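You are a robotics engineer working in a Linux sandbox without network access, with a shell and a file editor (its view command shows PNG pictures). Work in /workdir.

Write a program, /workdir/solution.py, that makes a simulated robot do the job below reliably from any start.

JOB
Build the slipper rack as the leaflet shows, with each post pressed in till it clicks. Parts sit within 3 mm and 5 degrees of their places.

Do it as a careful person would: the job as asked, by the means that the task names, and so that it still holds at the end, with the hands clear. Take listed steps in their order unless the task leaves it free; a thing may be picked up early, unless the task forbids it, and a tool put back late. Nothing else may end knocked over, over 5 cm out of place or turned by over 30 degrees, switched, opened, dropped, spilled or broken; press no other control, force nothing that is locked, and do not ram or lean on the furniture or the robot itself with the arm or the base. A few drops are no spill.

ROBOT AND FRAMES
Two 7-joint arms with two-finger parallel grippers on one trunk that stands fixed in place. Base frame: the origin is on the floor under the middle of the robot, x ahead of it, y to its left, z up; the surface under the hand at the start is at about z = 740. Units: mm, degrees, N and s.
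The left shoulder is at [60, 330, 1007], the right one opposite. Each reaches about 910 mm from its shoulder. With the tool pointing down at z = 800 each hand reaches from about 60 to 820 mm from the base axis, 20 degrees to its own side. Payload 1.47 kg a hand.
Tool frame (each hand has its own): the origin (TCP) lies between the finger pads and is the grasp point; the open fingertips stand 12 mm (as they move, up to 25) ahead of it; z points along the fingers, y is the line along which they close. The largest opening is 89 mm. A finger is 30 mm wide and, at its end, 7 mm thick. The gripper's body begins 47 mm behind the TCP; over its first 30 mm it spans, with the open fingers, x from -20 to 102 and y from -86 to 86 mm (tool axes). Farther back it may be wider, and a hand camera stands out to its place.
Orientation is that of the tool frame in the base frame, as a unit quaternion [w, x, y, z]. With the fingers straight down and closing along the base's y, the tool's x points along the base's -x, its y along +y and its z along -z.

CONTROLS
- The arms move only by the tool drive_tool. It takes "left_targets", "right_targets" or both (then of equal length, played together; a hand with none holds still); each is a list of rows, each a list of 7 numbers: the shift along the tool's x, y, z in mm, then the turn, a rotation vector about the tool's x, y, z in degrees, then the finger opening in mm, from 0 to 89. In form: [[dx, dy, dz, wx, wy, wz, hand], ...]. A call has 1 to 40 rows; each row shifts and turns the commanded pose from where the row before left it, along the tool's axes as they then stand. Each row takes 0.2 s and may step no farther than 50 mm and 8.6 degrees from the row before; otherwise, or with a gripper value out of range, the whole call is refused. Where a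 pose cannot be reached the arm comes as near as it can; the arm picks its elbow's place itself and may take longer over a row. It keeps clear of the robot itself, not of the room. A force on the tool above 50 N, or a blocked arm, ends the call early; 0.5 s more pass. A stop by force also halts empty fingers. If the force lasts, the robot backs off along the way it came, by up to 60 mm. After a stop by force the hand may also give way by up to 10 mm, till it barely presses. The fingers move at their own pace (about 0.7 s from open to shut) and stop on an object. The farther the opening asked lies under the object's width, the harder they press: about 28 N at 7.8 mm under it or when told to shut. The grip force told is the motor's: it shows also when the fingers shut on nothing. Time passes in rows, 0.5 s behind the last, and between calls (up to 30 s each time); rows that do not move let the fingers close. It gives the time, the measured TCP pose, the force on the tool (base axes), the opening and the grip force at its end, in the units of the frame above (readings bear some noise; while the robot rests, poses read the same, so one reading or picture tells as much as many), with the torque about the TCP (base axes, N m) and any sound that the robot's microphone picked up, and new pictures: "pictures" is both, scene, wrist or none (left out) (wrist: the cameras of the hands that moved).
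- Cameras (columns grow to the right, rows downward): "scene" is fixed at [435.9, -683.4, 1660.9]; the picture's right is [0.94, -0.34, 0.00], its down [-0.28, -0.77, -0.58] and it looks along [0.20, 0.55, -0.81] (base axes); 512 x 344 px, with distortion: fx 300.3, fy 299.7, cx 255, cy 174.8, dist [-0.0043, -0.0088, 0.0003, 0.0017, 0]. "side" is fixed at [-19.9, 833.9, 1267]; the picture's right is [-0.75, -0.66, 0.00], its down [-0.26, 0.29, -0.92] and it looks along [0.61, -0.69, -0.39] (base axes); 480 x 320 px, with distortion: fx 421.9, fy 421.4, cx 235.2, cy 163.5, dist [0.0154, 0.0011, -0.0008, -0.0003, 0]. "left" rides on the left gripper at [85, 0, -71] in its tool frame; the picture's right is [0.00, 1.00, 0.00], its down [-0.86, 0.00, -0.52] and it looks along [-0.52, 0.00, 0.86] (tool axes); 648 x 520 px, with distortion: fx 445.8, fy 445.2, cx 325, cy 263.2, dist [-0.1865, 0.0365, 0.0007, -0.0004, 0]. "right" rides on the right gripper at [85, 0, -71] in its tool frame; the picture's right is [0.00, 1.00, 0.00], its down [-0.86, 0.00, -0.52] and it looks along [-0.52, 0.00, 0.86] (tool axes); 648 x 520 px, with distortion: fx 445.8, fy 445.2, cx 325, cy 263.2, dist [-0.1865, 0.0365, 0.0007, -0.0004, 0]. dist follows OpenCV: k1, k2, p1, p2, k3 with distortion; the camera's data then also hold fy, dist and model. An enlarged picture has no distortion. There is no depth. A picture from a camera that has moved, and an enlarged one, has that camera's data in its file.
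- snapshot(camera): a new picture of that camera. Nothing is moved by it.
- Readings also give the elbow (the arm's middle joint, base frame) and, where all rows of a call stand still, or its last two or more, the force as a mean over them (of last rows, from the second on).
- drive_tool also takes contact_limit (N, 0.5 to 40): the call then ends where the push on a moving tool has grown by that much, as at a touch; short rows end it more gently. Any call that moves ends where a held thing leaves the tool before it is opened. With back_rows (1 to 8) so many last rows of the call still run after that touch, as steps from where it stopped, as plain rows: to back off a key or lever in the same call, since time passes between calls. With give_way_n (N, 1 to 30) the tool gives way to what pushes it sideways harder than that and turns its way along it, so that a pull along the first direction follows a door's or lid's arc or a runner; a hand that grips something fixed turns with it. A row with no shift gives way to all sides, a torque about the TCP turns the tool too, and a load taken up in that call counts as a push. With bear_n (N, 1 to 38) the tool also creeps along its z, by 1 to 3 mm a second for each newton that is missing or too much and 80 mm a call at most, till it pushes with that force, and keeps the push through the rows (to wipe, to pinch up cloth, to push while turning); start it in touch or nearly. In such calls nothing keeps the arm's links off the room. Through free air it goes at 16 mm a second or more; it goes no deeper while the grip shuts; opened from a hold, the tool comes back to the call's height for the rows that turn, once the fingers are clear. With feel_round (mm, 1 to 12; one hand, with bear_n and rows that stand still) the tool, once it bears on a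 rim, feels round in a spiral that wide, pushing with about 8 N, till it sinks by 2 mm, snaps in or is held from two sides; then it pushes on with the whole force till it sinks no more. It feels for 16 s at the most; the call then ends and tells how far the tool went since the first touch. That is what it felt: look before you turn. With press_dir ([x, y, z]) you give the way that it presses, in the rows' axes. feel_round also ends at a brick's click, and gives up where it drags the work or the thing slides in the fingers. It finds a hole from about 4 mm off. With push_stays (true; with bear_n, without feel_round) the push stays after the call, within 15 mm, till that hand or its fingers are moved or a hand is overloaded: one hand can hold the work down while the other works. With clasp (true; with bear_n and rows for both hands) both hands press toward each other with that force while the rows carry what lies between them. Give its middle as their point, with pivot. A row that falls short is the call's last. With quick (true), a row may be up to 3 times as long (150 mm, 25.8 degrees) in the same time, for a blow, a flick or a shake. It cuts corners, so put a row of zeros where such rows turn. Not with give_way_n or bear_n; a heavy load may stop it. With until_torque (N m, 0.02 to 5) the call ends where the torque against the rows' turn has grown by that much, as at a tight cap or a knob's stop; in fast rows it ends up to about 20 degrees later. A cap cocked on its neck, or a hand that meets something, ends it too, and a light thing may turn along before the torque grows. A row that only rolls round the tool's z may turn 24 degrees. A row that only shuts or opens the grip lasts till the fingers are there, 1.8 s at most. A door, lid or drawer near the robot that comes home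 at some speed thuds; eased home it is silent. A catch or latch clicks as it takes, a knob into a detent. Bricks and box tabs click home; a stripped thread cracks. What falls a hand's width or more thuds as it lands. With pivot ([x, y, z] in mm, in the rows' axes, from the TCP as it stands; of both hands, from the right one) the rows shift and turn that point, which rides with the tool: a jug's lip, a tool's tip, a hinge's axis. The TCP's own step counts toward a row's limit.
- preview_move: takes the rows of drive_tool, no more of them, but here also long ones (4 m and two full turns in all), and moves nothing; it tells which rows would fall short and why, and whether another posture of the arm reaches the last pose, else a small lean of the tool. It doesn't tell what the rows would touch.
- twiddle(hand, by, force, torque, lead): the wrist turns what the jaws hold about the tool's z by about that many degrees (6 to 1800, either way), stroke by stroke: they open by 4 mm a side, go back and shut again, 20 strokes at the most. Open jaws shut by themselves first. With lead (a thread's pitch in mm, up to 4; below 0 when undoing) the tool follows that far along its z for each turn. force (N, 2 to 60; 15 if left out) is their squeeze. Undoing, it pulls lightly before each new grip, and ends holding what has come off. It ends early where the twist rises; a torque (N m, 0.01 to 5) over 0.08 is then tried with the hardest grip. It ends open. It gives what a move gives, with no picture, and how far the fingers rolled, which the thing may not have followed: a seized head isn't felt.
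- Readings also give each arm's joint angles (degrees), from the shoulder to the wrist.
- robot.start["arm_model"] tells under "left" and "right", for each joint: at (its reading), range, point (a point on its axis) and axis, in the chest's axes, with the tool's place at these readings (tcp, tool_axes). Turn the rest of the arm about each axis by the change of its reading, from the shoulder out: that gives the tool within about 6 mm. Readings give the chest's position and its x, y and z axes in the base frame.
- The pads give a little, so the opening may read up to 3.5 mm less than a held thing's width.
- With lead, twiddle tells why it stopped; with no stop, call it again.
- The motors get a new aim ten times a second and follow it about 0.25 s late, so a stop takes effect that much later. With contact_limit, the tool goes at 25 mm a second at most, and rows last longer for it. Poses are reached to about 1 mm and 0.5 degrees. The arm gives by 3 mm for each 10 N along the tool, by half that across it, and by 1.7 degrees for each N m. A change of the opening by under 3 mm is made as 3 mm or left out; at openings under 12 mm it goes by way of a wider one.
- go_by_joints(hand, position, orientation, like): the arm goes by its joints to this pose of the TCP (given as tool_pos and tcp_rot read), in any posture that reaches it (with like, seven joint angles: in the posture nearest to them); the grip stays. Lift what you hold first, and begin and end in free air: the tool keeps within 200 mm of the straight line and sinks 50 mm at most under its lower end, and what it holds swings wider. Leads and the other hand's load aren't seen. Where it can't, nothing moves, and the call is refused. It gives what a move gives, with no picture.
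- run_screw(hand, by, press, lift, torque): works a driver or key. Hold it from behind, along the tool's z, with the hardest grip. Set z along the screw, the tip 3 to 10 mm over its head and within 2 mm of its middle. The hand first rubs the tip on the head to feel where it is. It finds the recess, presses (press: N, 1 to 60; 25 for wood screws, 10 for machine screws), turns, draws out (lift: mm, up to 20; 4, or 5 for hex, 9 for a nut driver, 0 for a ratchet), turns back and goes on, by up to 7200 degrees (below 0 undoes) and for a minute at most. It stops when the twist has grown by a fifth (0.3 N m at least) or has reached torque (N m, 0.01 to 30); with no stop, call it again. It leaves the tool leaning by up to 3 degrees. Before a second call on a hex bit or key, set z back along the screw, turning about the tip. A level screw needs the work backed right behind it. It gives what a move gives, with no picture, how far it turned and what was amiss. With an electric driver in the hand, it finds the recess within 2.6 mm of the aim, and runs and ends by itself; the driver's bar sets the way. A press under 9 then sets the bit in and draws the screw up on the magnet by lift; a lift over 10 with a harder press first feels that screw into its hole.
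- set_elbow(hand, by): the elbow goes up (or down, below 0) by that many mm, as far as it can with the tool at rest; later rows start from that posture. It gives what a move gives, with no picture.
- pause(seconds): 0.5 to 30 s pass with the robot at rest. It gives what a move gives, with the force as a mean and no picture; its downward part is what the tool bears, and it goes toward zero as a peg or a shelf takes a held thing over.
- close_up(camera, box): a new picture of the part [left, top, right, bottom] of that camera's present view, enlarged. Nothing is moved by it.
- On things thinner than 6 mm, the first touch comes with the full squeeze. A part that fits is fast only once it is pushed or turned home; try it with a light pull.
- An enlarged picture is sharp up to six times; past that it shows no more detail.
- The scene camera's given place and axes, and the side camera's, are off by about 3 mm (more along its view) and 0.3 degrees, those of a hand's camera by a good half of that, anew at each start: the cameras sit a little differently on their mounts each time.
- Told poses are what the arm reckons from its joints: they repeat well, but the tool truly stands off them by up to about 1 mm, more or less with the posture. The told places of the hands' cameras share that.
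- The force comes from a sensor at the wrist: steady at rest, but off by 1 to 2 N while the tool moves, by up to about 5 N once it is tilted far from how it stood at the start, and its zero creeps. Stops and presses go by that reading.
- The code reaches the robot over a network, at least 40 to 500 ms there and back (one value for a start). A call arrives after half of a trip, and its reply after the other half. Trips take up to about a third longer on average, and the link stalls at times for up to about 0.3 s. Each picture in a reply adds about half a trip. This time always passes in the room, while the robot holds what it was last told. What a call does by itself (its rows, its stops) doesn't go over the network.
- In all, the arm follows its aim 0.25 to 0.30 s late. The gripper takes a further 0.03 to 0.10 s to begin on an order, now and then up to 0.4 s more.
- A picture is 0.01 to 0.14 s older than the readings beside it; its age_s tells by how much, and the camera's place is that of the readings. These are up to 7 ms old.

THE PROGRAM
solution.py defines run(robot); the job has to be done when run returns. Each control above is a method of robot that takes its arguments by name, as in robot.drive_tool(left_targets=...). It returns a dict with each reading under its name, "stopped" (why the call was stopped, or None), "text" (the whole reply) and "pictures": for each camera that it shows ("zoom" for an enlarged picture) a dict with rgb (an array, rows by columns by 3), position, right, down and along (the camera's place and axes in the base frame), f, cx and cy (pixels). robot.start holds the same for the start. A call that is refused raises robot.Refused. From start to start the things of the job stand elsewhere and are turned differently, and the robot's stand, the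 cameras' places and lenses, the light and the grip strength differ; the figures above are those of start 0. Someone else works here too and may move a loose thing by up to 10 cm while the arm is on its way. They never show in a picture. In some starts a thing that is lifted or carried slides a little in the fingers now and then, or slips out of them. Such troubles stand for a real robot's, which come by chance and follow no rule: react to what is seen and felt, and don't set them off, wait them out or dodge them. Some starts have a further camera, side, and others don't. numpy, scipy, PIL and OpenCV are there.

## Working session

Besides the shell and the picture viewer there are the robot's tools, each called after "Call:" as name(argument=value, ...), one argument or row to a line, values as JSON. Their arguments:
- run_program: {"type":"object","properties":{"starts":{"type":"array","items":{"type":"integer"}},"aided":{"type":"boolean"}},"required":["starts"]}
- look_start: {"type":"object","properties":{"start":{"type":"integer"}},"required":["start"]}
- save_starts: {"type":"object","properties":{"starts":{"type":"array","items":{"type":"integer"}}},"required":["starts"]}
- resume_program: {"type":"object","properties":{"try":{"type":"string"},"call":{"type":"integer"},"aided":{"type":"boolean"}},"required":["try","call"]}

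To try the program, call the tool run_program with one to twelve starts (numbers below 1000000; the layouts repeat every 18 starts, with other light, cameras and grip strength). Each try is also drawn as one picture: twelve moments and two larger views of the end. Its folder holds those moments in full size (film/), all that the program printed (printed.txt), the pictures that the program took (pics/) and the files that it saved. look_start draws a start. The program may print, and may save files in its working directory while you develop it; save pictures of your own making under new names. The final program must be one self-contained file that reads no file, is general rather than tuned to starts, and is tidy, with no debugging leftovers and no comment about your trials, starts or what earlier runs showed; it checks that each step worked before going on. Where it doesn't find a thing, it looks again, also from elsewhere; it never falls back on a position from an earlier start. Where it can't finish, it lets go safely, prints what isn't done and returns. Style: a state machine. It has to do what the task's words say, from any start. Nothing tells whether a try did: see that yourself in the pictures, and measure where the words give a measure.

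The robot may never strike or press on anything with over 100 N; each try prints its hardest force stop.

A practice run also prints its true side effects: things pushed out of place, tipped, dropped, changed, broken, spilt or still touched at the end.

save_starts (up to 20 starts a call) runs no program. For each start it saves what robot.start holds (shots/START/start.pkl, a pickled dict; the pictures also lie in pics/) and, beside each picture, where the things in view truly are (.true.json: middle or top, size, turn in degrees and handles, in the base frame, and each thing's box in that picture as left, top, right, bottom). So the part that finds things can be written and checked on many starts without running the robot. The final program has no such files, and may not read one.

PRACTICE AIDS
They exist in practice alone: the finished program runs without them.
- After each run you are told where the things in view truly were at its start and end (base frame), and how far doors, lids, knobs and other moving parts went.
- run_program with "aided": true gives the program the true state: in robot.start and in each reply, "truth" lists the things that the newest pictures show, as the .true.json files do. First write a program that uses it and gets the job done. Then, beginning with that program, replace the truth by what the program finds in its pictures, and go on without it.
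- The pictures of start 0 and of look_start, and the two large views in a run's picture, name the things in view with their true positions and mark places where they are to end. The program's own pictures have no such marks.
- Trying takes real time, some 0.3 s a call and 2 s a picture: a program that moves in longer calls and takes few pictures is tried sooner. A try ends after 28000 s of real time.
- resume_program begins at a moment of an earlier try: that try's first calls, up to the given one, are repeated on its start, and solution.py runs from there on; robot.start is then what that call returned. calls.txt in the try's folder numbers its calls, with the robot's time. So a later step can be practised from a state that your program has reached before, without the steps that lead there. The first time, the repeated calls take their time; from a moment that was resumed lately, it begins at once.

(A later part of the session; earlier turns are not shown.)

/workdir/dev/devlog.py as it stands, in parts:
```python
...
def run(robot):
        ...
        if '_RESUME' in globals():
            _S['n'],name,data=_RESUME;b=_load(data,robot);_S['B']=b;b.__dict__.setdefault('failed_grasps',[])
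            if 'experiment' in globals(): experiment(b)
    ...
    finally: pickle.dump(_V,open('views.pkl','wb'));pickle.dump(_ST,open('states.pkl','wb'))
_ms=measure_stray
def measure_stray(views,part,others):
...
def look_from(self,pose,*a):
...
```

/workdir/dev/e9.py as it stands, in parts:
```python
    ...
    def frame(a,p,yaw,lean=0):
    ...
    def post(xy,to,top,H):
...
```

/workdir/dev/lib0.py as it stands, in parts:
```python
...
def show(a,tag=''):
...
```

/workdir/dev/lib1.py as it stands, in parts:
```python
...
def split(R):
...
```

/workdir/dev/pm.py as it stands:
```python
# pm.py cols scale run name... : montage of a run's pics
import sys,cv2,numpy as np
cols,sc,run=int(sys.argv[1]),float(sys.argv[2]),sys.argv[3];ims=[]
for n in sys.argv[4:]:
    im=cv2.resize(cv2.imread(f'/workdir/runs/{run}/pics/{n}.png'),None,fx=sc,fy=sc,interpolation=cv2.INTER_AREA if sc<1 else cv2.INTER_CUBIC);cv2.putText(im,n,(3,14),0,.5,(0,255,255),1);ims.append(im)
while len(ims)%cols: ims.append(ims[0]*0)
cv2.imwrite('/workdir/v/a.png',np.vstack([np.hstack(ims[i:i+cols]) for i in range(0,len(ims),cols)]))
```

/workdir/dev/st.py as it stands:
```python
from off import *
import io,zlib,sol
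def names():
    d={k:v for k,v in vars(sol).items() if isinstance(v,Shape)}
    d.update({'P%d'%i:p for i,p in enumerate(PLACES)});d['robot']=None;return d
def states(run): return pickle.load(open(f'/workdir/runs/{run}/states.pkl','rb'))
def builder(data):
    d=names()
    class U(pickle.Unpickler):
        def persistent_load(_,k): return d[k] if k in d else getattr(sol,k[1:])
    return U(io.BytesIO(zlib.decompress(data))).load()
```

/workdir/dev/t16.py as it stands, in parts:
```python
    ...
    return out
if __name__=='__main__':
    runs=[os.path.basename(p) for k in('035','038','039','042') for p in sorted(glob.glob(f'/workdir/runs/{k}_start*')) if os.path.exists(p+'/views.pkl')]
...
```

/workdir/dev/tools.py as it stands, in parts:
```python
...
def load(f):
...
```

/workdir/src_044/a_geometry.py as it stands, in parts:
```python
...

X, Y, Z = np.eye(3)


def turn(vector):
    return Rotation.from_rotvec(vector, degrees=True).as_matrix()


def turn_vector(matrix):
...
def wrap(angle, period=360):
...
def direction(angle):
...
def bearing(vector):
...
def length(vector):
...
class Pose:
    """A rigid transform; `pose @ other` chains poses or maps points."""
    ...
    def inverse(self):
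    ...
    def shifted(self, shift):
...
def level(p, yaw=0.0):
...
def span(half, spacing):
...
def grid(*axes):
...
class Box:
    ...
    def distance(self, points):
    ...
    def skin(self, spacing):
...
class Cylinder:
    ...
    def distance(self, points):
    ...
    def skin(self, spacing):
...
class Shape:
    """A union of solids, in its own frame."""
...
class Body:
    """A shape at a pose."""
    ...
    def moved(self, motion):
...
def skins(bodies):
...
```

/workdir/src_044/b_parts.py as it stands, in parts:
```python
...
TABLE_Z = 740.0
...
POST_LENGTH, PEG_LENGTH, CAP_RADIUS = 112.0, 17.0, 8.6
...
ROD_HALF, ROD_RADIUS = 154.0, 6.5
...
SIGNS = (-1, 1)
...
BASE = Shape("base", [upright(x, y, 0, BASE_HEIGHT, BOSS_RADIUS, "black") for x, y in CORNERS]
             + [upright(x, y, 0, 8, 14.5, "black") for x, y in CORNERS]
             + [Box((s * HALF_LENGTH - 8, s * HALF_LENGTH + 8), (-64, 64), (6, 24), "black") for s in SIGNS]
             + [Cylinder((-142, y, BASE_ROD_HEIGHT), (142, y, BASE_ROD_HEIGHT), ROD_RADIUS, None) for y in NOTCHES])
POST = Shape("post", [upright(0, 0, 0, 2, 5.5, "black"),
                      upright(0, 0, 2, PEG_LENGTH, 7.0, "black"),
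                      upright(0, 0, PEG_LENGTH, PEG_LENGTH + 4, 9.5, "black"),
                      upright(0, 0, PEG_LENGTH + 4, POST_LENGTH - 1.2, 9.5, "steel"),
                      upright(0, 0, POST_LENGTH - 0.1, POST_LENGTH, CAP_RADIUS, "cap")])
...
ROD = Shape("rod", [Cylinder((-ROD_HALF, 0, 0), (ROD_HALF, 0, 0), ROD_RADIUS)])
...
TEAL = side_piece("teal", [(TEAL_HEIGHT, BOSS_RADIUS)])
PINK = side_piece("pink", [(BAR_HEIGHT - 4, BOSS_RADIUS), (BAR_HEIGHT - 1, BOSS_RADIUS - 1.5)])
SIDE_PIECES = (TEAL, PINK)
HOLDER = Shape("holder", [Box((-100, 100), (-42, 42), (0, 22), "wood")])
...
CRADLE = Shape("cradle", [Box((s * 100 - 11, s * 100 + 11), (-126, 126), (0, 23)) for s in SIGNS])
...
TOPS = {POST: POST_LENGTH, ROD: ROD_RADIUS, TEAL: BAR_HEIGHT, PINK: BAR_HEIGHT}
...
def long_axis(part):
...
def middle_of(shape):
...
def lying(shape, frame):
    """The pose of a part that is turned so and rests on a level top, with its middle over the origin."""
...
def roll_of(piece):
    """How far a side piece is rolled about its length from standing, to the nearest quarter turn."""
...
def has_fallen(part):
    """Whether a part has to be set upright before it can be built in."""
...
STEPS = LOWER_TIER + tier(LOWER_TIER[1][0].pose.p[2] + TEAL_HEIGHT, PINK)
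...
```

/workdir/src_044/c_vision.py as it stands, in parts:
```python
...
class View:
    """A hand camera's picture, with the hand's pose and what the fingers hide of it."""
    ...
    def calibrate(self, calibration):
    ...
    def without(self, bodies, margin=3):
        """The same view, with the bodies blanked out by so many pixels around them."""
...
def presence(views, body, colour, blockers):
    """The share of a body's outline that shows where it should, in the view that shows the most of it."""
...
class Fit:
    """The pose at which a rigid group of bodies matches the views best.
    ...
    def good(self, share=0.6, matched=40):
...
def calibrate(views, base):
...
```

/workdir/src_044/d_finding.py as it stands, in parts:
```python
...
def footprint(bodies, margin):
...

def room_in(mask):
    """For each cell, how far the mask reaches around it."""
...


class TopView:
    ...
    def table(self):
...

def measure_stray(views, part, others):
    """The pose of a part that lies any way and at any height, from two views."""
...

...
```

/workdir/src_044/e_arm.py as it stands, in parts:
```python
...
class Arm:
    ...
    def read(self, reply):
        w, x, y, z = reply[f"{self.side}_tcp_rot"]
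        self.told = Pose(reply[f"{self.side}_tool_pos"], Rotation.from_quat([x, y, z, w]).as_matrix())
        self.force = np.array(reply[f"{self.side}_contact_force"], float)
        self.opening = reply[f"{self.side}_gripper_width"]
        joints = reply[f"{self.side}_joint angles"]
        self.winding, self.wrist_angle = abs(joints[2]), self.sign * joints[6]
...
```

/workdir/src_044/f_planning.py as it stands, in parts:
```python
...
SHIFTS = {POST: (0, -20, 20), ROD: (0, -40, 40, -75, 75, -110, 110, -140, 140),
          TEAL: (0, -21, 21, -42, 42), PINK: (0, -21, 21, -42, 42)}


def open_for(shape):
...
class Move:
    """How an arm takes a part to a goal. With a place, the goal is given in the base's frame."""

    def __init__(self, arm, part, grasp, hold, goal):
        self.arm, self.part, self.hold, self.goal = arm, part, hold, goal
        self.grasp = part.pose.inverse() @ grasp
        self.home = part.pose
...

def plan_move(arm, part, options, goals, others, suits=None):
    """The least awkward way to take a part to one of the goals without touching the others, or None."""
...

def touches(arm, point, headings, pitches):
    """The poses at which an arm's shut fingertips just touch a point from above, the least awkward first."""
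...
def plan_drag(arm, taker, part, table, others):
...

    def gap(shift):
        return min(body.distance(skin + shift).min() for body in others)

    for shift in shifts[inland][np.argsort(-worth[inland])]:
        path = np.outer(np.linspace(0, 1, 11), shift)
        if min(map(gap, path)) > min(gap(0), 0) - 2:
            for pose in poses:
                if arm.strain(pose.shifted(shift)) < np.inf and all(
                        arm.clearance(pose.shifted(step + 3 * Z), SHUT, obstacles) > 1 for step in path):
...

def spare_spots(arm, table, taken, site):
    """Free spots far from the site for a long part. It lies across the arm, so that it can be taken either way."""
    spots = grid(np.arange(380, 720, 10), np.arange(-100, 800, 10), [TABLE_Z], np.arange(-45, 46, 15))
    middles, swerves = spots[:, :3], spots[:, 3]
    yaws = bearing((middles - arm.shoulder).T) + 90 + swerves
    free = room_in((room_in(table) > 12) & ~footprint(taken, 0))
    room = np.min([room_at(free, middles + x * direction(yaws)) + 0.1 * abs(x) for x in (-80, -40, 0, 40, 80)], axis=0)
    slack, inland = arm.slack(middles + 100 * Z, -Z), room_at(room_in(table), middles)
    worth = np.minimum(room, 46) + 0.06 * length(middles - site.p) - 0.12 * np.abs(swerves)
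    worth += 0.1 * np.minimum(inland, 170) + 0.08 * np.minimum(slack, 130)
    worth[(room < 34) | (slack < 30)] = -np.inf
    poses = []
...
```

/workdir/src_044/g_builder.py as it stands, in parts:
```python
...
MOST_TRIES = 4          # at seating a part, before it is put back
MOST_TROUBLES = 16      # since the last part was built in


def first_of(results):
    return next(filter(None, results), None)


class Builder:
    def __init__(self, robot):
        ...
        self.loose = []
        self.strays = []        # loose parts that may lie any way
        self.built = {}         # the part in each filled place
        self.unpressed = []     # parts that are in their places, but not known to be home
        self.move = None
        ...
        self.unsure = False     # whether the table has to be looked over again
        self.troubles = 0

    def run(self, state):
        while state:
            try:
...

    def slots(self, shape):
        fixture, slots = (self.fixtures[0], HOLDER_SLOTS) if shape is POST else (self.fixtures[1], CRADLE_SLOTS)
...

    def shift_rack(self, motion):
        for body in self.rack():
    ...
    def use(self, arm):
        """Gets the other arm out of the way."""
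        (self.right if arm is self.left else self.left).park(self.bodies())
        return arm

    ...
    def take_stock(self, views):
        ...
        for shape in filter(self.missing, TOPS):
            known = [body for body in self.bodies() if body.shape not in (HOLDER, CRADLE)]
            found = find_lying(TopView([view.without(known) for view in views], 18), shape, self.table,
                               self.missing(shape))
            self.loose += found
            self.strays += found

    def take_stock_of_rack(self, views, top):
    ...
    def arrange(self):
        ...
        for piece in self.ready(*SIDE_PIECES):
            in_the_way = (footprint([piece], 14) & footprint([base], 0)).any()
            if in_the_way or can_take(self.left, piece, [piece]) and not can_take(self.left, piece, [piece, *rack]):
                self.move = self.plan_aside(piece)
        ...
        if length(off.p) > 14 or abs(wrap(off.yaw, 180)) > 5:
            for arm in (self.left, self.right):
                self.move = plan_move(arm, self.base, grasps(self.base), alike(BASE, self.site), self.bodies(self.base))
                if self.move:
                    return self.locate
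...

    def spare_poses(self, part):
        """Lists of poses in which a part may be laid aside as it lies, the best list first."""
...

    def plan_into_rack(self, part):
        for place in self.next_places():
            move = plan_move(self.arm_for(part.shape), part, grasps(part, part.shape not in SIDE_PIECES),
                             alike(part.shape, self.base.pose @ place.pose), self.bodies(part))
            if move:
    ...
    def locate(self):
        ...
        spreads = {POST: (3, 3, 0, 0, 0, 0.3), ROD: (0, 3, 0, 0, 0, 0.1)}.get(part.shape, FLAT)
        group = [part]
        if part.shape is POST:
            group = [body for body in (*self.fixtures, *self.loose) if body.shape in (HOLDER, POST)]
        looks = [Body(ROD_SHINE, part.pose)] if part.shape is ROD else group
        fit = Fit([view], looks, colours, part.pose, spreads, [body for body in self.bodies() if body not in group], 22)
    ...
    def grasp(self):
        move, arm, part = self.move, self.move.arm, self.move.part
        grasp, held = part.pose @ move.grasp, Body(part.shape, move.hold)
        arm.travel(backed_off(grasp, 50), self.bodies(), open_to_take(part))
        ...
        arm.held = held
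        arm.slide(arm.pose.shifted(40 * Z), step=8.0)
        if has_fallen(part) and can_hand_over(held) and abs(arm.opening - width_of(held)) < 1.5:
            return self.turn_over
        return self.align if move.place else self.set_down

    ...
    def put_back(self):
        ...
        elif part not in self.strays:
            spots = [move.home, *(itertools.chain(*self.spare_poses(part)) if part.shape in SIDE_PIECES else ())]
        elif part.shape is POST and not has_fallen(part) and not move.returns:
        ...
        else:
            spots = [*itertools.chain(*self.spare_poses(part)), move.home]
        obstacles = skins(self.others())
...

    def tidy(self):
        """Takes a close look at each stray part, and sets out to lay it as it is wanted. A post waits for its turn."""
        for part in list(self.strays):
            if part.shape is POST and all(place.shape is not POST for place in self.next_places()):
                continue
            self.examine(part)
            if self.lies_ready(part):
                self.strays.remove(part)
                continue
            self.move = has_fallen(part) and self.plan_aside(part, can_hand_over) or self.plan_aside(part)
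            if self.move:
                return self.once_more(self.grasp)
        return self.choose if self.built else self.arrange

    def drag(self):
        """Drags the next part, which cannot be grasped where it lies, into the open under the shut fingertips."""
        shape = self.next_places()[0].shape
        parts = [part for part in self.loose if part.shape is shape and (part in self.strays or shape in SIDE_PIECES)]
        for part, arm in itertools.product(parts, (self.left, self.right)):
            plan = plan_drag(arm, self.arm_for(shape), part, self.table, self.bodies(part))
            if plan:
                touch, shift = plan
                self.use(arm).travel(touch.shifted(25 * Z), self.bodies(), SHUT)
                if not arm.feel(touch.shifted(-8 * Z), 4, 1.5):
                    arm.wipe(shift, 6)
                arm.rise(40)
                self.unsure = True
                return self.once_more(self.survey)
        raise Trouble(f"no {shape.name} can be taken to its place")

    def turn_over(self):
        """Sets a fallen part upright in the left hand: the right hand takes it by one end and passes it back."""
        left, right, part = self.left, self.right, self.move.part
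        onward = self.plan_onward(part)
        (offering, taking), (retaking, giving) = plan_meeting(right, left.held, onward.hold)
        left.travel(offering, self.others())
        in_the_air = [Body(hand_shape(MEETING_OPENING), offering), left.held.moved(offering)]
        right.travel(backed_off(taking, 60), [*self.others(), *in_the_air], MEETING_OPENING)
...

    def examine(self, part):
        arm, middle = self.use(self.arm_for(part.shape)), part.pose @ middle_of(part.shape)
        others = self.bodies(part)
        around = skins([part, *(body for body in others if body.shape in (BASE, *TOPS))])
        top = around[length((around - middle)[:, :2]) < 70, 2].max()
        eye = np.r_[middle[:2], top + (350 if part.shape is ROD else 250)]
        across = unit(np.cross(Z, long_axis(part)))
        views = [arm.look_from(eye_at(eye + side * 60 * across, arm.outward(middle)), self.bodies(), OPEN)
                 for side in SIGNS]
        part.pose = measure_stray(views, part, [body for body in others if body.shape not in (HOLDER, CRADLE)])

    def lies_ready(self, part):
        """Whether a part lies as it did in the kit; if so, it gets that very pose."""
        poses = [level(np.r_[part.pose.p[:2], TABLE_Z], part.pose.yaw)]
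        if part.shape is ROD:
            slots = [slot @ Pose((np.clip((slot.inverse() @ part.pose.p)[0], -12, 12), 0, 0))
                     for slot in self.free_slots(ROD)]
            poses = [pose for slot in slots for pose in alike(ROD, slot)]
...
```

```bash
cd /workdir && for s in 150 151 159; do echo == $s; cat runs/044_start$s/printed.txt | head -30; ls runs/044_start$s; wc -l runs/044_start$s/calls.txt; done
```

```text
== 150
Trouble: the teal is not where it was.
Trouble: the post slipped out of the fingers.
Trouble: the left hand has no free way.
Trouble: the base is not to be seen.
Trouble: the rack is not where it was.
Trouble: the base is not to be seen.
Trouble: the rack is not where it was.
Trouble: the base is not to be seen.
Trouble: the base is not to be seen.
Trouble: the rack is not where it was.
Trouble: the base is not to be seen.
Trouble: the base is not to be seen.
Trouble: the rack is not where it was.
Trouble: the base is not to be seen.
Trouble: the base is not to be seen.
Trouble: the rack is not where it was.
Not done: 1 x post not in place, 3 x rod not in place, 2 x pink not in place.
calls.txt
film
film.png
pics
printed.txt
solution.py
689 runs/044_start150/calls.txt
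== 151
Trouble: the base slipped out of the fingers.
Trouble: the base slipped out of the fingers.
Trouble: the post slipped out of the fingers.
Trouble: the post is not where it was.
Trouble: it is not clear how the post lies.
Trouble: it is not clear how the post lies.
Trouble: the post is not where it was.
Trouble: it is not clear how the post lies.
Trouble: the post is not where it was.
Trouble: the post is not where it was.
Trouble: the post is not where it was.
Trouble: the post is not where it was.
Trouble: the post is not where it was.
Trouble: the post is not where it was.
Trouble: the post is not where it was.
Trouble: the post is not where it was.
Trouble: the post is not where it was.
Trouble: it is not clear how the post lies.
Trouble: the post is not where it was.
Not done: 5 x post not in place, 6 x rod not in place, 2 x teal not in place, 2 x pink not in place.
calls.txt
film
film.png
pics
printed.txt
solution.py
523 runs/044_start151/calls.txt
== 159
Trouble: the post slipped out of the fingers.
Trouble: the post slipped out of the fingers.
Trouble: no post can be taken to its place.
Trouble: no post can be taken to its place.
Trouble: no post can be taken to its place.
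Trouble: no post can be taken to its place.
Trouble: no post can be taken to its place.
Trouble: no post can be taken to its place.
Trouble: no post can be taken to its place.
Trouble: no post can be taken to its place.
Trouble: no post can be taken to its place.
Trouble: no post can be taken to its place.
Not done: 1 x post not in place, 3 x rod not in place, 2 x pink not in place.
calls.txt
film
film.png
pics
printed.txt
solution.py
862 runs/044_start159/calls.txt
```

```bash
cd /workdir && python dev/pm.py 3 0.8 044_start150 492_left 494_left 484_left && cp v/a.png v/a150.png && python dev/pm.py 3 0.8 044_start151 247_left 250_left 252_left && cp v/a.png v/a151.png && python dev/pm.py 3 0.8 044_start159 561_left 563_left 548_right && cp v/a.png v/a159.png && python -c "
import cv2,numpy as np
cv2.imwrite('v/a.png',np.vstack([cv2.imread(f'v/a{n}.png') for n in (150,151,159)]))"
```

```text
(no output)
```

View /workdir/v/a.png

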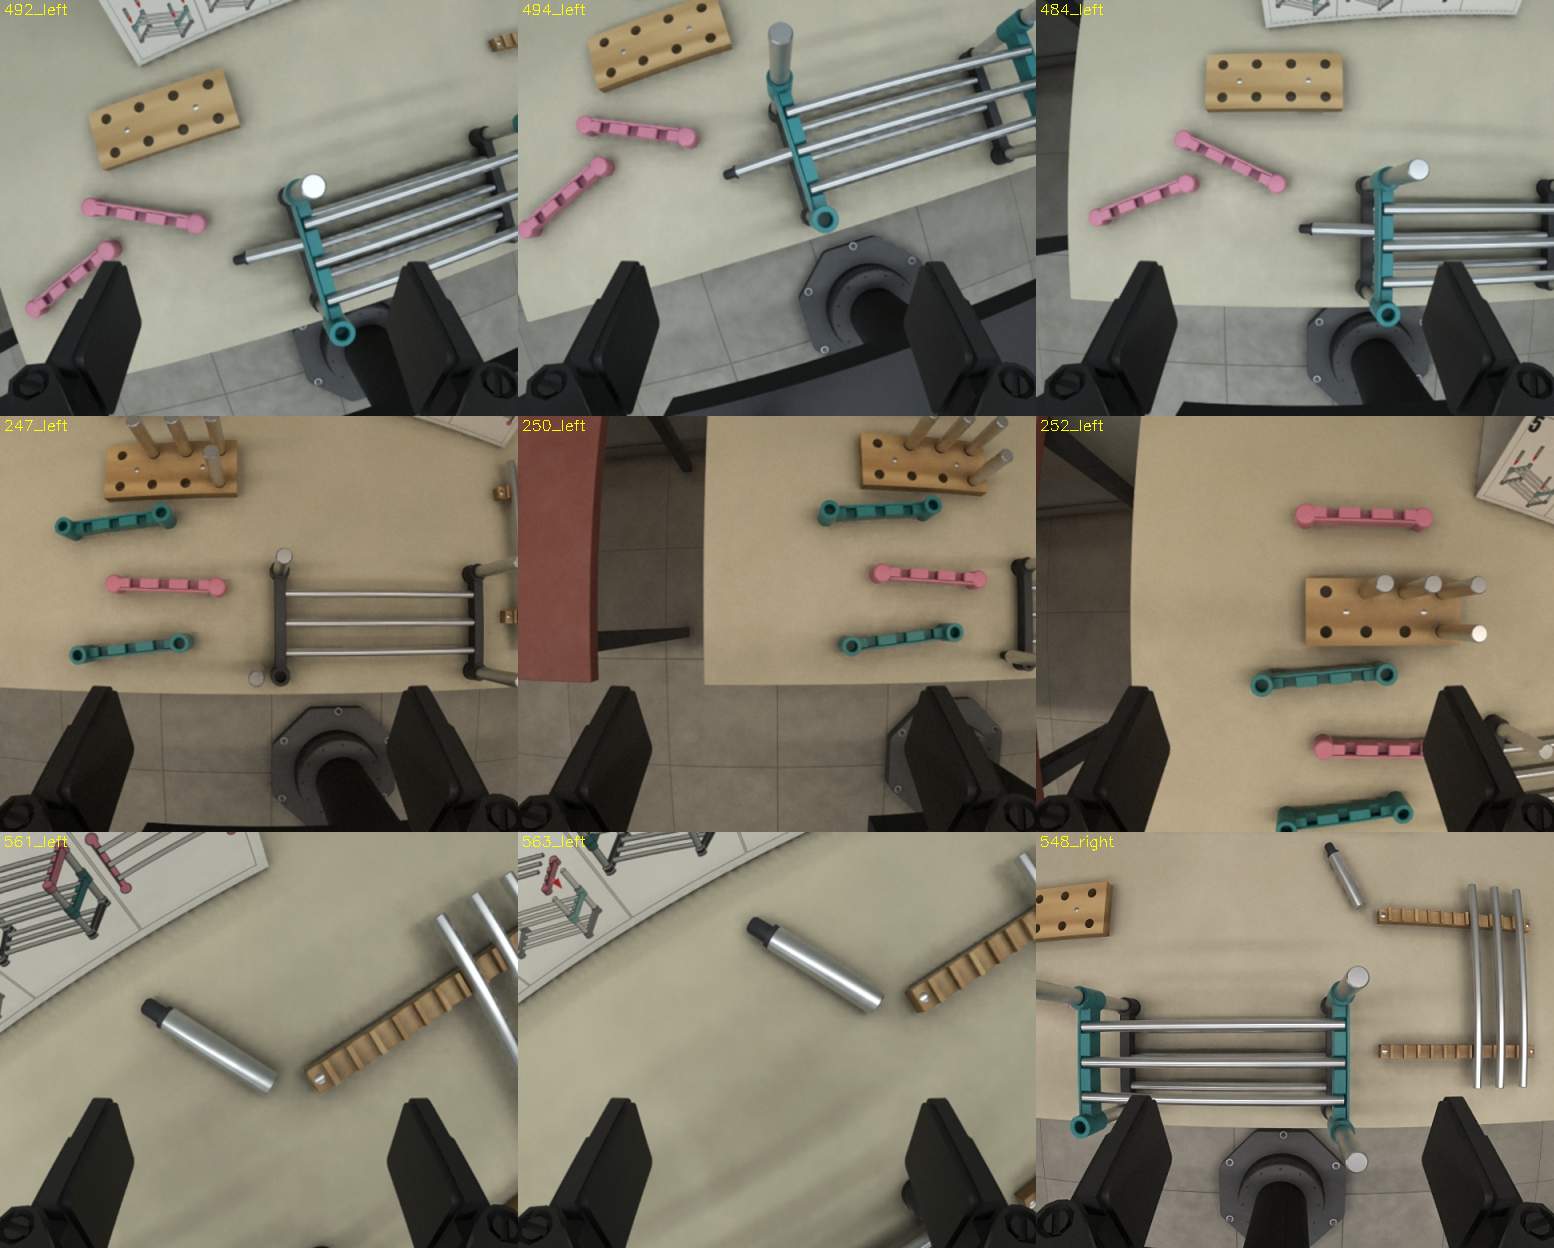

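```bash
cd /workdir && ls dev | tr '\n' ' '; echo; cat dev/mk.py 2>/dev/null; ls runs/044_start151/pics | head -8; cat runs/044_start151/pics/247_left.json; sed -n 1,6p runs/044_start151/calls.txt | cut -c1-300; sed -n 236,256p runs/044_start151/calls.txt | cut -c1-200
```

```text
_resume.py crop.py devlog.py drop.py e9.py ev.sh lay.py lib0.py lib1.py off.py pm.py rv.py slips.py sol.py st.py step2d.py t1.py t10.py t11.py t12.py t13.py t14.py t15.py t16.py t17.py t18.py t19.py t2.py t20.py t21.py t22.py t23.py t24.py t3.py t4.py t5.py t6.py t7.py t8.py t9.py tip2d.py tools.py vw.py x1.py x2.py x3.py x4.py 
000_left.json
000_left.png
000_right.json
000_right.png
000_scene.json
000_scene.png
000_side.json
000_side.png
{"position": [510.4, 259.4, 1259.5], "right": [0.0005, -1.0, -0.003], "down": [-1.0, -0.0004, -0.0023], "along": [0.0023, 0.003, -1.0], "f": 445.8, "cx": 325.0, "cy": 263.2, "fy": 445.2, "dist": [-0.1865, 0.0365, 0.0007, -0.0004, 0], "model": "radial", "age_s": 0.113}1 5.9 s drive_tool
2 13.5 s drive_tool
3 16.5 s drive_tool
4 17.7 s drive_tool
5 20.9 s drive_tool
6 22.1 s drive_tool
236 605.6 s drive_tool
237 610.1 s drive_tool
238 612.0 s go_by_joints
239 614.9 s drive_tool
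240 616.4 s drive_tool
241 619.7 s drive_tool
242 620.9 s drive_tool
243 625.4 s drive_tool
244 629.6 s drive_tool
245 630.7 s drive_tool
246 632.0 s drive_tool
247 635.9 s drive_tool
248 637.3 s drive_tool
249 638.5 s drive_tool
250 641.8 s drive_tool
251 643.0 s drive_tool
252 644.1 s drive_tool
253 651.2 s drive_tool
254 652.4 s drive_tool
255 655.1 s drive_tool
256 656.3 s drive_tool
```

```bash
cd /workdir && cat > dev/mk.py <<'EOF'
# rebuilds a Builder from a plain run's pictures
from st import *
from PIL import Image
class Fake:
    class Refused(Exception): pass
    start={f'{s}_{k}':v for s in('left','right') for k,v in {'tcp_rot':[0,0,1,0],'tool_pos':[480,540 if s=='left' else -540,1060],'contact_force':[0,0,0],'gripper_width':89,'joint angles':[0]*7}.items()}
def pics(run):
    out=[]
    for f in sorted(glob.glob(f'/workdir/runs/{run}/pics/*.png')):
        n,side=f.split('/')[-1][:-4].split('_')
        if side in('left','right') and int(n)>0: out.append((int(n),side,f))
    return sorted(out)
def view(b,p,opening=89):
    d=json.load(open(p[2][:-4]+'.json'));d['rgb']=np.array(Image.open(p[2]).convert('RGB'));arm=getattr(b,p[1])
    v=View(d,arm.calibration,opening,arm.table_colour)
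    if arm.table_colour is None: arm.table_colour=v.table_colour
    return v
def surveys(P):
    z=[json.load(open(p[2][:-4]+'.json')) for p in P]
    return [i for i in range(len(P)-4) if [p[1] for p in P[i:i+5]]==['right']*2+['left']*3 and all(d['along'][2]<-0.999 and d['position'][2]>1170 for d in z[i:i+5])]
def make(run):
    b=Builder(Fake());P=pics(run);S=surveys(P)
    c=[i for i in range(len(P)-9) if [p[1] for p in P[i:i+10]]==['left']*5+['right']*5 and i+10 in S or [p[1] for p in P[i:i+10]]==['left']*5+['right']*5 and i+10 in S]
    c=c[0];first=[s for s in S if s>=c+10][0]
    [view(b,p) for p in P[:5]]
    b.take_stock([view(b,p) for p in P[first:first+5]])
    for k,arm in enumerate((b.left,b.right)):
        arm.calibration,share=calibrate([view(b,p) for p in P[c+5*k:c+5*k+5]],b.base.pose);print('cal',share)
    b.take_stock([view(b,p) for p in P[first:first+5]]);b.calibrated=True;b.site=b.base.pose
    return b,P,S
def fill(b,views,n):
    """marks the n places that show best as built"""
    for step in STEPS:
        k=min(n,len(step));n-=k
        best=step if k==len(step) else sorted(step,key=lambda pl:-presence(views,pl.moved(b.base.pose),'cap' if pl.shape is POST else pl.shape.name,()))[:k]
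        for pl in best: b.built[pl]=pl.moved(b.base.pose)
def dump(b):
    ids={id(v):k for k,v in names().items() if v is not None};ids[id(b.left.robot)]='robot';ids[id(b.right.robot)]='robot'
    ids.update({id(v):'C'+k for k,v in vars(sol).items() if isinstance(v,type) and v.__module__=='sol'})
    class Pk(pickle.Pickler):
        def persistent_id(_,o): return ids.get(id(o))
    f=io.BytesIO();Pk(f,2).dump(b);return zlib.compress(f.getvalue())
if __name__=='__main__':
    run,first,n=sys.argv[1],int(sys.argv[2]),int(sys.argv[3])
    b,P,S=make(run);print([P[s][0] for s in S])
    i=[p[0] for p in P].index(first);V=[view(b,p) for p in P[i:i+5]]
    found=find(V,TopView(V,18),BASE,'black',b.table,1,0.3)[0].pose;b.base.pose=level(found.p,b.base.pose.yaw+wrap(found.yaw-b.base.pose.yaw,180))
    fill(b,V,n);b.troubles=1;b.take_stock(V)
    print(b.base.pose.p,b.base.pose.yaw,[pl.pose.p for pl in b.built]);print([(x.shape.name,x.pose.p) for x in b.strays])
    pickle.dump([(P[i+4][0],'survey',dump(b))],open(f'/workdir/runs/{run}/states.pkl','wb'))
EOF
cd dev && python mk.py 044_start151 242 3 && python mk.py 044_start150 477 12 && python mk.py 044_start159 546 12
```

```text
cal 0.9647519582245431
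cal 0.9479578392621871
[6, 37, 71, 136, 242, 262, 284, 306, 330, 350, 373, 393, 413, 432, 455, 478, 501, 522, 544, 566]Traceback (most recent call last):
  File "/workdir/dev/mk.py", line 48, in <module>
    fill(b,V,n);b.troubles=1;b.take_stock(V)
    ~~~~^^^^^^^
  File "/workdir/dev/mk.py", line 35, in fill
    best=step if k==len(step) else sorted(step,key=lambda pl:-presence(views,pl.moved(b.base.pose),'cap' if pl.shape is POST else pl.shape.name,()))[:k]
                                   ~~~~~~^^^^^^^^^^^^^^^^^^^^^^^^^^^^^^^^^^^^^^^^^^^^^^^^^^^^^^^^^^^^^^^^^^^^^^^^^^^^^^^^^^^^^^^^^^^^^^^^^^^^^^^^^^^
  File "/workdir/dev/mk.py", line 35, in <lambda>
    best=step if k==len(step) else sorted(step,key=lambda pl:-presence(views,pl.moved(b.base.pose),'cap' if pl.shape is POST else pl.shape.name,()))[:k]
                                                              ~~~~~~~~^^^^^^^^^^^^^^^^^^^^^^^^^^^^^^^^^^^^^^^^^^^^^^^^^^^^^^^^^^^^^^^^^^^^^^^^^^^^^
  File "/workdir/dev/sol.py", line 566, in presence
    edges = [Edges(view, body, colour, blockers, 4) for view in views]
             ~~~~~^^^^^^^^^^^^^^^^^^^^^^^^^^^^^^^^^
  File "/workdir/dev/sol.py", line 549, in __init__
    points, pixels, normals = view.outline(body, colour, blockers)
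                              ~~~~~~~~~~~~^^^^^^^^^^^^^^^^^^^^^^^^
  File "/workdir/dev/sol.py", line 509, in outline
    points, tangents = (np.vstack(part) for part in zip(*(solid.edges(eye, spacing) for solid in solids)))
    ^^^^^^^^^^^^^^^^
ValueError: not enough values to unpack (expected 2, got 0)
```

```bash
cd /workdir/dev && sed -i 's/best=step if k==len(step) else/best=step[:k] if k in(0,len(step)) else/' mk.py && python mk.py 044_start151 242 3 && python mk.py 044_start150 477 12 && python mk.py 044_start159 546 12
```

```text
cal 0.9647519582245431
cal 0.9479578392621871
[6, 37, 71, 136, 242, 262, 284, 306, 330, 350, 373, 393, 413, 432, 455, 478, 501, 522, 544, 566]
[514.72  83.01 740.  ] 90.45203442077431 [array([-150.,  -75.,    9.]), array([-150.,   75.,    9.]), array([150., -75.,   9.])]
[('post', array([981.07, 209.05, 749.5 ]))]
cal 0.9302176696542894
cal 0.9437830687830688
[7, 106, 240, 477, 510, 527, 574, 590, 608, 625, 639, 662, 677, 692, 708, 724, 736]
[467.54  10.85 740.  ] 90.47294413637741 [array([-150.,  -75.,    9.]), array([-150.,   75.,    9.]), array([150., -75.,   9.]), array([150.,  75.,   9.]), array([-150.,    0.,  101.]), array([150.,   0., 101.]), array([  0. , -42. , 124.5]), array([  0. ,   0. , 124.5]), array([  0. ,  42. , 124.5]), array([-150.,  -75.,  126.]), array([-150.,   75.,  126.]), array([150., -75., 126.])]
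[('post', array([478. , 134.1, 749.5]))]
cal 0.9597141000649773
cal 0.9500657030223391
[6, 82, 140, 390, 546, 572, 601, 632, 660, 686, 714, 737, 763, 789, 810, 833, 853, 874, 893, 914]
[514.64  50.59 740.  ] 90.40662883469882 [array([-150.,  -75.,    9.]), array([-150.,   75.,    9.]), array([150., -75.,   9.]), array([150.,  75.,   9.]), array([-150.,    0.,  101.]), array([150.,   0., 101.]), array([  0. , -42. , 124.5]), array([  0. ,   0. , 124.5]), array([  0. ,  42. , 124.5]), array([-150.,  -75.,  126.]), array([-150.,   75.,  126.]), array([150., -75., 126.])]
[('post', array([ 719.8, -148.8,  749.5]))]
```

```bash
cd /workdir && python - <<'EOF'
import re
def sub(path, old, new, n=1):
    s=open(path).read()
    assert s.count(old)==n,(path,old,s.count(old))
    open(path,'w').write(s.replace(old,new))

# geometry
sub('src/a_geometry.py','''X, Y, Z = np.eye(3)

''','''X, Y, Z = np.eye(3)


def first_of(results):
    return next(filter(None, results), None)

''')
sub('src/g_builder.py','''MOST_TROUBLES = 16      # since the last part was built in


def first_of(results):
    return next(filter(None, results), None)
''','''MOST_TROUBLES = 16      # since the last part was built in
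MOST_TAKEN_BACK = 9     # parts taken out of the rack again, to get at a stray
''')

# finding
sub('src/d_finding.py','''def room_in(mask):''','''def overlaps(body, other, margin):
    """Whether two bodies come so near each other, as seen from above."""
    return (footprint([body], margin) & footprint([other], 0)).any()


def room_in(mask):''')
sub('src/d_finding.py','''def measure_stray(views, part, others):''','''def find_standing(views, known, within, seats):
    """The posts that stand upright, in one of the seats or on the table."""
    top = TopView([view.without(known) for view in views], POST_LENGTH)
    posts = [*seats, *top.matches(Body(POST, Pose(TABLE_Z * Z)), "cap", within & ~footprint(seats, 8), 3, 0.5)]
    return [post for post in posts
            if (footprint([post], 0) & within).any() and presence(views, post, "cap", known) > 0.8]


def measure_standing(views, post, others):
    """The pose of an upright post, from two views of its cap."""
    fit = Fit(views, [post], ["cap"], post.pose, (6, 6, 10, 0, 0, 0), others, 16)
    if not fit.good(0.6):
        raise Trouble("the post is not where it was")
    return fit.pose


def measure_stray(views, part, others):''')

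# planning
sub('src/f_planning.py','''          TEAL: (0, -21, 21, -42, 42), PINK: (0, -21, 21, -42, 42)}
''','''          TEAL: (0, -21, 21, -42, 42), PINK: (0, -21, 21, -42, 42)}
RISES = np.outer(np.arange(25, 240, 15), Z)     # the shifts by which a part is lifted clear of everything
''')
sub('src/f_planning.py','''    """How an arm takes a part to a goal. With a place, the goal is given in the base's frame."""

    def __init__(self, arm, part, grasp, hold, goal):
        self.arm, self.part, self.hold, self.goal = arm, part, hold, goal
''','''    """How an arm takes a part to a goal. With a place, the goal is given in the base's frame."""

    def __init__(self, arm, part, grasp, pull, hold, goal):
        self.arm, self.part, self.pull, self.hold, self.goal = arm, part, pull, hold, goal
''')
s=open('src/f_planning.py').read()
a=s.index('def plan_move(');b=s.index('def touches(')
s=s[:a]+'''def gap_along(part, shifts, bodies):
    """The least gap between a part and the bodies while it is shifted so."""
    points = part.skin() + np.reshape(shifts, (-1, 1, 3))
    return min((body.distance(points).min() for body in bodies), default=np.inf)


def way_out(pull):
    """The shifts by which a part is raised by a pull's height, drawn along the pull, and lifted."""
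    return np.vstack([np.linspace(pull * Z, pull, 9), pull + RISES])


def freeing_pulls(part, others):
    """The pulls that get a part out from under the others, the shortest first; a nil one where nothing is over it."""
    roofs = [body for body in others if body.shape in (ROD, *SIDE_PIECES)]
    if gap_along(part, RISES, roofs) > -3:
        return [np.zeros(3)]
    ways = grid((30, 60, 100, 150), (8, 30), bearing(long_axis(part)) + np.arange(0, 360, 30))
    least = min(gap_along(part, np.zeros(3), others), 0) - 2
    return [pull for pull in ways[:, :1] * direction(ways[:, 2]) + ways[:, 1:2] * Z
            if gap_along(part, pull + RISES, roofs) > 8 and gap_along(part, way_out(pull), others) > least]


def has_free_way(arm, part, grasp, pull, obstacles):
    """Whether an arm can come down to a grasp, and leave it by a pull."""
    poses = [*map(backed_off(grasp, 50).shifted, RISES[::3]), *map(grasp.shifted, way_out(pull)[2::3])]
    return arm.strain(grasp.shifted(pull)) < np.inf and all(
        arm.clearance(pose, open_to_take(part), obstacles) > 1 for pose in poses)


def plan_move(arm, part, options, goals, others, suits=None):
    """The least awkward way to take a part to a goal without touching the others, or None.

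    The goals come in lists, and a later list counts only where the earlier ones fail.
    """
    before, after, pulls = skins([part, *others]), skins(others), freeing_pulls(part, others)
    options = [(arm.strain(grasp) + cost, grasp, hold) for grasp, hold, cost in options]
    best, least = None, np.inf
    for strain, grasp, hold in sorted(options, key=lambda option: option[0]):
        if strain >= least:
            break
        gap = grasp_gap(arm, part, grasp, before)
        if gap < 1.5 or suits and not suits(Body(part.shape, hold)):
            continue
        pull = next((pull for pull in pulls if has_free_way(arm, part, grasp, pull, after)), None)
        if pull is None:
            continue
        strain += 4 * max(0, 6 - gap)
        releases = [(arm.strain(goal @ hold.inverse()) + 200 * rank, goal)
                    for rank, poses in enumerate(goals) for goal in poses]
        for more, goal in sorted(releases, key=lambda release: release[0]):
            if strain + more >= least:
                break
            if arm.clearance(goal @ hold.inverse(), open_for(part.shape), after) > 3:
                best, least = Move(arm, part, grasp, pull, hold, goal), strain + more
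    return best


'''+s[b:]
open('src/f_planning.py','w').write(s)
sub('src/f_planning.py','''
    def gap(shift):
        return min(body.distance(skin + shift).min() for body in others)

    for shift in shifts[inland][np.argsort(-worth[inland])]:
        path = np.outer(np.linspace(0, 1, 11), shift)
        if min(map(gap, path)) > min(gap(0), 0) - 2:
''','''    least = min(gap_along(part, np.zeros(3), others), 0) - 2
    for shift in shifts[inland][np.argsort(-worth[inland])]:
        path = np.outer(np.linspace(0, 1, 11), shift)
        if gap_along(part, path, others) > least:
''')
sub('src/f_planning.py','''def spare_spots(arm, table, taken, site):
    """Free spots far from the site for a long part. It lies across the arm, so that it can be taken either way."""
    spots = grid(np.arange(380, 720, 10), np.arange(-100, 800, 10), [TABLE_Z], np.arange(-45, 46, 15))
    middles, swerves = spots[:, :3], spots[:, 3]
    yaws = bearing((middles - arm.shoulder).T) + 90 + swerves
    free = room_in((room_in(table) > 12) & ~footprint(taken, 0))
    room = np.min([room_at(free, middles + x * direction(yaws)) + 0.1 * abs(x) for x in (-80, -40, 0, 40, 80)], axis=0)
    slack, inland = arm.slack(middles + 100 * Z, -Z), room_at(room_in(table), middles)
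    worth = np.minimum(room, 46) + 0.06 * length(middles - site.p) - 0.12 * np.abs(swerves)
    worth += 0.1 * np.minimum(inland, 170) + 0.08 * np.minimum(slack, 130)
''','''def spare_spots(arm, taker, half, table, taken, site):
    """Free spots far from the site where an arm can lay a part of some half length for the taker.

    The part lies across the taker's arm, so that it can be taken either way.
    """
    spots = grid(np.arange(380, 720, 10), np.arange(-100, 800, 10), [TABLE_Z], np.arange(-45, 46, 15))
    middles, swerves = spots[:, :3], spots[:, 3]
    yaws = bearing((middles - taker.shoulder).T) + 90 + swerves
    free = room_in((room_in(table) > 12) & ~footprint(taken, 0))
    room = np.min([room_at(free, middles + x * direction(yaws)) + 0.1 * abs(x) for x in span(half, 40)], axis=0)
    slack = np.minimum(arm.slack(middles + 100 * Z, -Z), taker.slack(middles + 100 * Z, -Z))
    worth = np.minimum(room, 46) + 0.06 * length(middles - site.p) - 0.12 * np.abs(swerves)
    worth += 0.1 * np.minimum(room_at(room_in(table), middles), 170) + 0.08 * np.minimum(slack, 130)
''')

# builder
g='src/g_builder.py'
sub(g,'''        self.strays = []        # loose parts that may lie any way
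''','''        self.strays = []        # loose parts that may lie any way
        self.doubted = []       # where strays seemed to be, but did not show on a closer look
''')
sub(g,'''        self.troubles = 0

    def run(''','''        self.troubles = 0
        self.taken_back = 0

    def run(''')
sub(g,'''    def slots(self, shape):''','''    def is_due(self, part):
        """A post has to wait for its step, since it can be set upright only on its way into the rack."""
        return part.shape is not POST or any(place.shape is POST for place in self.next_places())

    def slots(self, shape):''')
sub(g,'''    def shift_rack(self, motion):''','''    def partner(self, arm):
        return self.right if arm is self.left else self.left

    def shift_rack(self, motion):''')
sub(g,'''        (self.right if arm is self.left else self.left).park(self.bodies())
''','''        self.partner(arm).park(self.bodies())
''')
sub(g,'''            known = [body for body in self.bodies() if body.shape not in (HOLDER, CRADLE)]
            found = find_lying(TopView([view.without(known) for view in views], 18), shape, self.table,
                               self.missing(shape))
            self.loose += found
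            self.strays += found
''','''            found = self.look_for(shape, views, self.doubted[-3:]) or self.look_for(shape, views, [])
            self.loose += found
            self.strays += found

    def look_for(self, shape, views, doubted):
        """The missing parts of a kind, roughly where they show."""
        known = [body for body in self.bodies() if body.shape not in (HOLDER, CRADLE)]
        within, count, found = self.table & ~footprint(doubted, 15), self.missing(shape), []
        if shape is POST:
            seats = [place.moved(self.base.pose.shifted(3 * Z)) for place in self.next_places() if place.shape is POST]
            found = find_standing(views, known, within, seats)[:count]
        top = TopView([view.without([*known, *found]) for view in views], 18)
        return found + find_lying(top, shape, within, count - len(found))
''')
sub(g,'''            in_the_way = (footprint([piece], 14) & footprint([base], 0)).any()
''','''            in_the_way = overlaps(piece, base, 14)
''')
sub(g,'''            for arm in (self.left, self.right):
                self.move = plan_move(arm, self.base, grasps(self.base), alike(BASE, self.site), self.bodies(self.base))
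''','''            goals = [alike(BASE, self.site)]
            for arm in (self.left, self.right):
                self.move = plan_move(arm, self.base, grasps(self.base), goals, self.bodies(self.base))
''')
s=open(g).read()
a=s.index('    def spare_poses(');b=s.index('    def plan_into_rack(')
s=s[:a]+'''    def spare_poses(self, part, arm):
        """Lists of poses in which an arm may lay a part aside as it lies, the best list first."""
        if part.shape is ROD and arm is self.right:
            return [alike(ROD, slot) for slot in self.free_slots(ROD)]
        site = self.base.pose if self.built else self.site or self.base.pose
        taken = [*self.bodies(part), Body(Shape("site", [Box((-205, 205), (-130, 130), (0, 1))]), site)]
        ways = [lying(part.shape, turn(90 * Y if part.shape is POST else roll_of(part) * X))]
        if part.shape is POST and not has_fallen(part):
            ways = alike(POST, lying(POST, turn(30 * Y)))
        half = ROD_HALF if part.shape is ROD else 80
        return [[spot @ level((0, 0, 0), yaw) @ way for yaw in (0, 180) for way in ways]
                for spot in spare_spots(arm, self.arm_for(part.shape), half, self.table, taken, site)]

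    def plan_aside(self, part, arm=None, suits=None):
        """The move that lays a part aside, with the usual grasp if it can."""
        arm, choices = arm or self.arm_for(part.shape), [odd_grasps(part, self.failed_grasps)]
        if part not in self.strays:
            choices.insert(0, grasps(part))
        goals = self.spare_poses(part, arm)
        return first_of(plan_move(arm, part, options, goals, self.bodies(part), suits) for options in choices)

'''+s[b:]
open(g,'w').write(s)
sub(g,'''                             alike(part.shape, self.base.pose @ place.pose), self.bodies(part))''','''                             [alike(part.shape, self.base.pose @ place.pose)], self.bodies(part))''')
sub(g,'''        group = [part]
        if part.shape is POST:
            group = [body for body in (*self.fixtures, *self.loose) if body.shape in (HOLDER, POST)]
''','''        group = [self.fixtures[0], *self.ready(POST)] if part.shape is POST else [part]
''')
sub(g,'''        move, arm, part = self.move, self.move.arm, self.move.part
        grasp, held = part.pose @ move.grasp, Body(part.shape, move.hold)''','''        move, arm, part = self.move, self.use(self.move.arm), self.move.part
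        grasp, held = part.pose @ move.grasp, Body(part.shape, move.hold)''')
sub(g,'''        arm.slide(arm.pose.shifted(40 * Z), step=8.0)
        if has_fallen(part) and can_hand_over(held) and abs(arm.opening - width_of(held)) < 1.5:
            return self.turn_over
''','''        arm.slide(*map(arm.pose.shifted, (move.pull * Z, move.pull, move.pull + 40 * Z)), step=8.0)
        if has_fallen(part) and self.is_due(part) and arm is self.left:
            if can_hand_over(held) and abs(arm.opening - width_of(held)) < 1.5:
                return self.turn_over
''')
sub(g,'''*(itertools.chain(*self.spare_poses(part)) if part.shape in SIDE_PIECES else ())]''','''*(itertools.chain(*self.spare_poses(part, arm)) if part.shape in SIDE_PIECES else ())]''')
sub(g,'''[*itertools.chain(*self.spare_poses(part)), move.home]''','''[*itertools.chain(*self.spare_poses(part, arm)), move.home]''')
s=open(g).read()
a=s.index('    def tidy(');b=s.index('    def drag(')
s=s[:a]+'''    def tidy(self):
        """Takes a close look at each stray part that is due or at the rack, and sets out to lay it as it is wanted."""
        for part in [part for part in self.strays if self.is_due(part) or overlaps(part, self.base, 20)]:
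            self.examine(part)
            if part.shape is not POST and self.lies_ready(part):
                self.strays.remove(part)
                continue
            self.move = first_of(self.tidying_moves(part))
            if self.move:
                return self.once_more(self.grasp)
        return self.choose if self.built else self.arrange

    def tidying_moves(self, part):
        """The moves that may help with a stray, the most helpful first."""
        if self.is_due(part) and has_fallen(part):
            yield self.plan_aside(part, suits=can_hand_over)
        elif self.is_due(part) and part.shape is POST:
            yield self.plan_into_rack(part)
        yield self.plan_aside(part)
        yield self.plan_aside(part, self.partner(self.arm_for(part.shape)))
        yield self.plan_uncovering(part)

    def plan_uncovering(self, stray):
        """The move that takes the topmost part out of the rack again, if a stray lies under the rack's parts."""
        middle = stray.pose @ middle_of(stray.shape)
        roofs = {place: part for place, part in self.built.items()
                 if part.shape in (ROD, PINK) and part.pose.p[2] > middle[2] + 20}
        if self.taken_back == MOST_TAKEN_BACK or not any(overlaps(stray, part, 45) for part in roofs.values()):
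            return None
        place = min(roofs, key=lambda place: (-place.pose.p[2], roofs[place].distance(middle)))
        move = self.plan_aside(roofs[place])
        if move:
            self.take_out(place)
            self.taken_back += 1
        return move

'''+s[b:]
a=s.index('    def examine(');b=s.index('    def lies_ready(')
s=s[:a]+'''    def examine(self, part):
        """Measures a stray from two sides, with the arm that is to take it unless the other one is much nearer."""
        middle, others = part.pose @ middle_of(part.shape), self.bodies(part)
        arm = self.arm_for(part.shape)
        arm = self.use(arm if arm.slack(middle, -Z) > self.partner(arm).slack(middle, -Z) - 200 else self.partner(arm))
        around = skins([part, *(body for body in others if body.shape in (BASE, *TOPS))])
        top = around[length((around - middle)[:, :2]) < 70, 2].max()
        eye = np.r_[middle[:2], top + (350 if part.shape is ROD else 250)]
        across = direction(bearing(long_axis(part)) + 90)
        self.doubted.append(part)
        views = [arm.look_from(eye_at(eye + side * 60 * across, arm.outward(middle)), self.bodies(), OPEN)
                 for side in SIGNS]
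        measure = measure_standing if part.shape is POST and not has_fallen(part) else measure_lying
        part.pose = measure(views, part, [body for body in others if body.shape not in (HOLDER, CRADLE)])
        self.doubted.pop()

'''+s[b:]
open(g,'w').write(s)
sub('src/d_finding.py','def measure_stray(','def measure_lying(')
EOF
sed -i 's/_ms=measure_stray/_ms=measure_lying/; s/def measure_stray/def measure_lying/' dev/devlog.py
sed -i "s/b.__dict__.setdefault('failed_grasps',\[\])/b.__dict__.setdefault('doubted',[]);b.__dict__.setdefault('taken_back',0);b.left.read(robot.start);b.right.read(robot.start)/" dev/devlog.py
grep -n "measure_stray" -r src dev/devlog.py; awk 'length>120{print FILENAME": "FNR}' src/*.py; cat dev/t5.py
```

```text
from off import *
class Rob:
    start={s+k:v for s in('left','right') for k,v in(('_tcp_rot',[0,1,0,0]),('_tool_pos',[400,0,1100]),('_contact_force',[0,0,0]),('_gripper_width',89),('_joint angles',[0]*7))}
def world(s):
    T=truth(s);b=Builder(Rob());x0=T['rod'][0]['centre'][0];dy=round((min(r['centre'][1] for r in T['rod'])+394)/50)*50
    b.table=(MAP_X[:,None]>x0-218)&(MAP_Y[None]>dy-620)&(MAP_Y[None]<dy+680)&(MAP_X[:,None]<1090)
    t=T['base'][0];b.base=Body(BASE,level([*t['centre'][:2],740],t['yaw']))
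    h=Body(HOLDER,level((x0+120,dy+345,740),90));c=Body(CRADLE,level((x0,dy-295,740)))
    b.fixtures=[h,c,Body(Shape('leaflet',[Box((0,200),(-210,210),(0,270))]),level((x0+225,dy-63,740)))]
    b.loose=[Body(S,level([*t['centre'][:2],740],t['yaw']-90)) for S,k in((TEAL,'teal'),(PINK,'pink')) for t in T[k]]+[Body(POST,h.pose@Pose(p)) for p in HOLDER_SLOTS]+[Body(ROD,c.pose@Pose(p)) for p in CRADLE_SLOTS]
    b.calibrated=True;return b
if __name__=='__main__':
  ims=[]
  for s in map(int,sys.argv[1:] or range(18)):
    b=world(s);state=b.arrange;line='';t0=time.time();n=0
    try:
        while state!=b.inspect and n<80:
            n+=1;state=state()
            if state in (b.locate,b.find_rack):
                m=b.move;g=m.part.pose@m.grasp;goal=b.base.pose@m.goal if m.place else m.goal;r=goal@m.hold.inverse()
                line+=' %s%s%d/%d'%('' if m.place else '*',m.part.shape.name[:2],m.arm.strain(g),m.arm.strain(r))
                m.part.pose=goal
                if m.place:
                    b.loose.remove(m.part);b.built[m.place]=m.part;m.arm.told=r;plan_press(m.arm,m.part,b.bodies())
                elif m.part is b.base: pass
                state=b.choose if b.built else b.arrange
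                if len(b.built)==1 and m.place:
                    im=(footprint(b.bodies(),0)*120+b.table*100).astype(np.uint8)[::-1,::-1][100:];ims.append(cv2.resize(im,None,fx=.4,fy=.4,interpolation=cv2.INTER_AREA))
    except Trouble as e: line+=' TROUBLE '+str(e)
    print(s,b.site and (b.site.p[:2],round(b.site.yaw)),'%.0fs'%(time.time()-t0),line,flush=True)
  while len(ims)%3: ims.append(ims[0]*0)
  cv2.imwrite('v/a.png',np.vstack([np.hstack(ims[i:i+3]) for i in range(0,len(ims),3)]))
```

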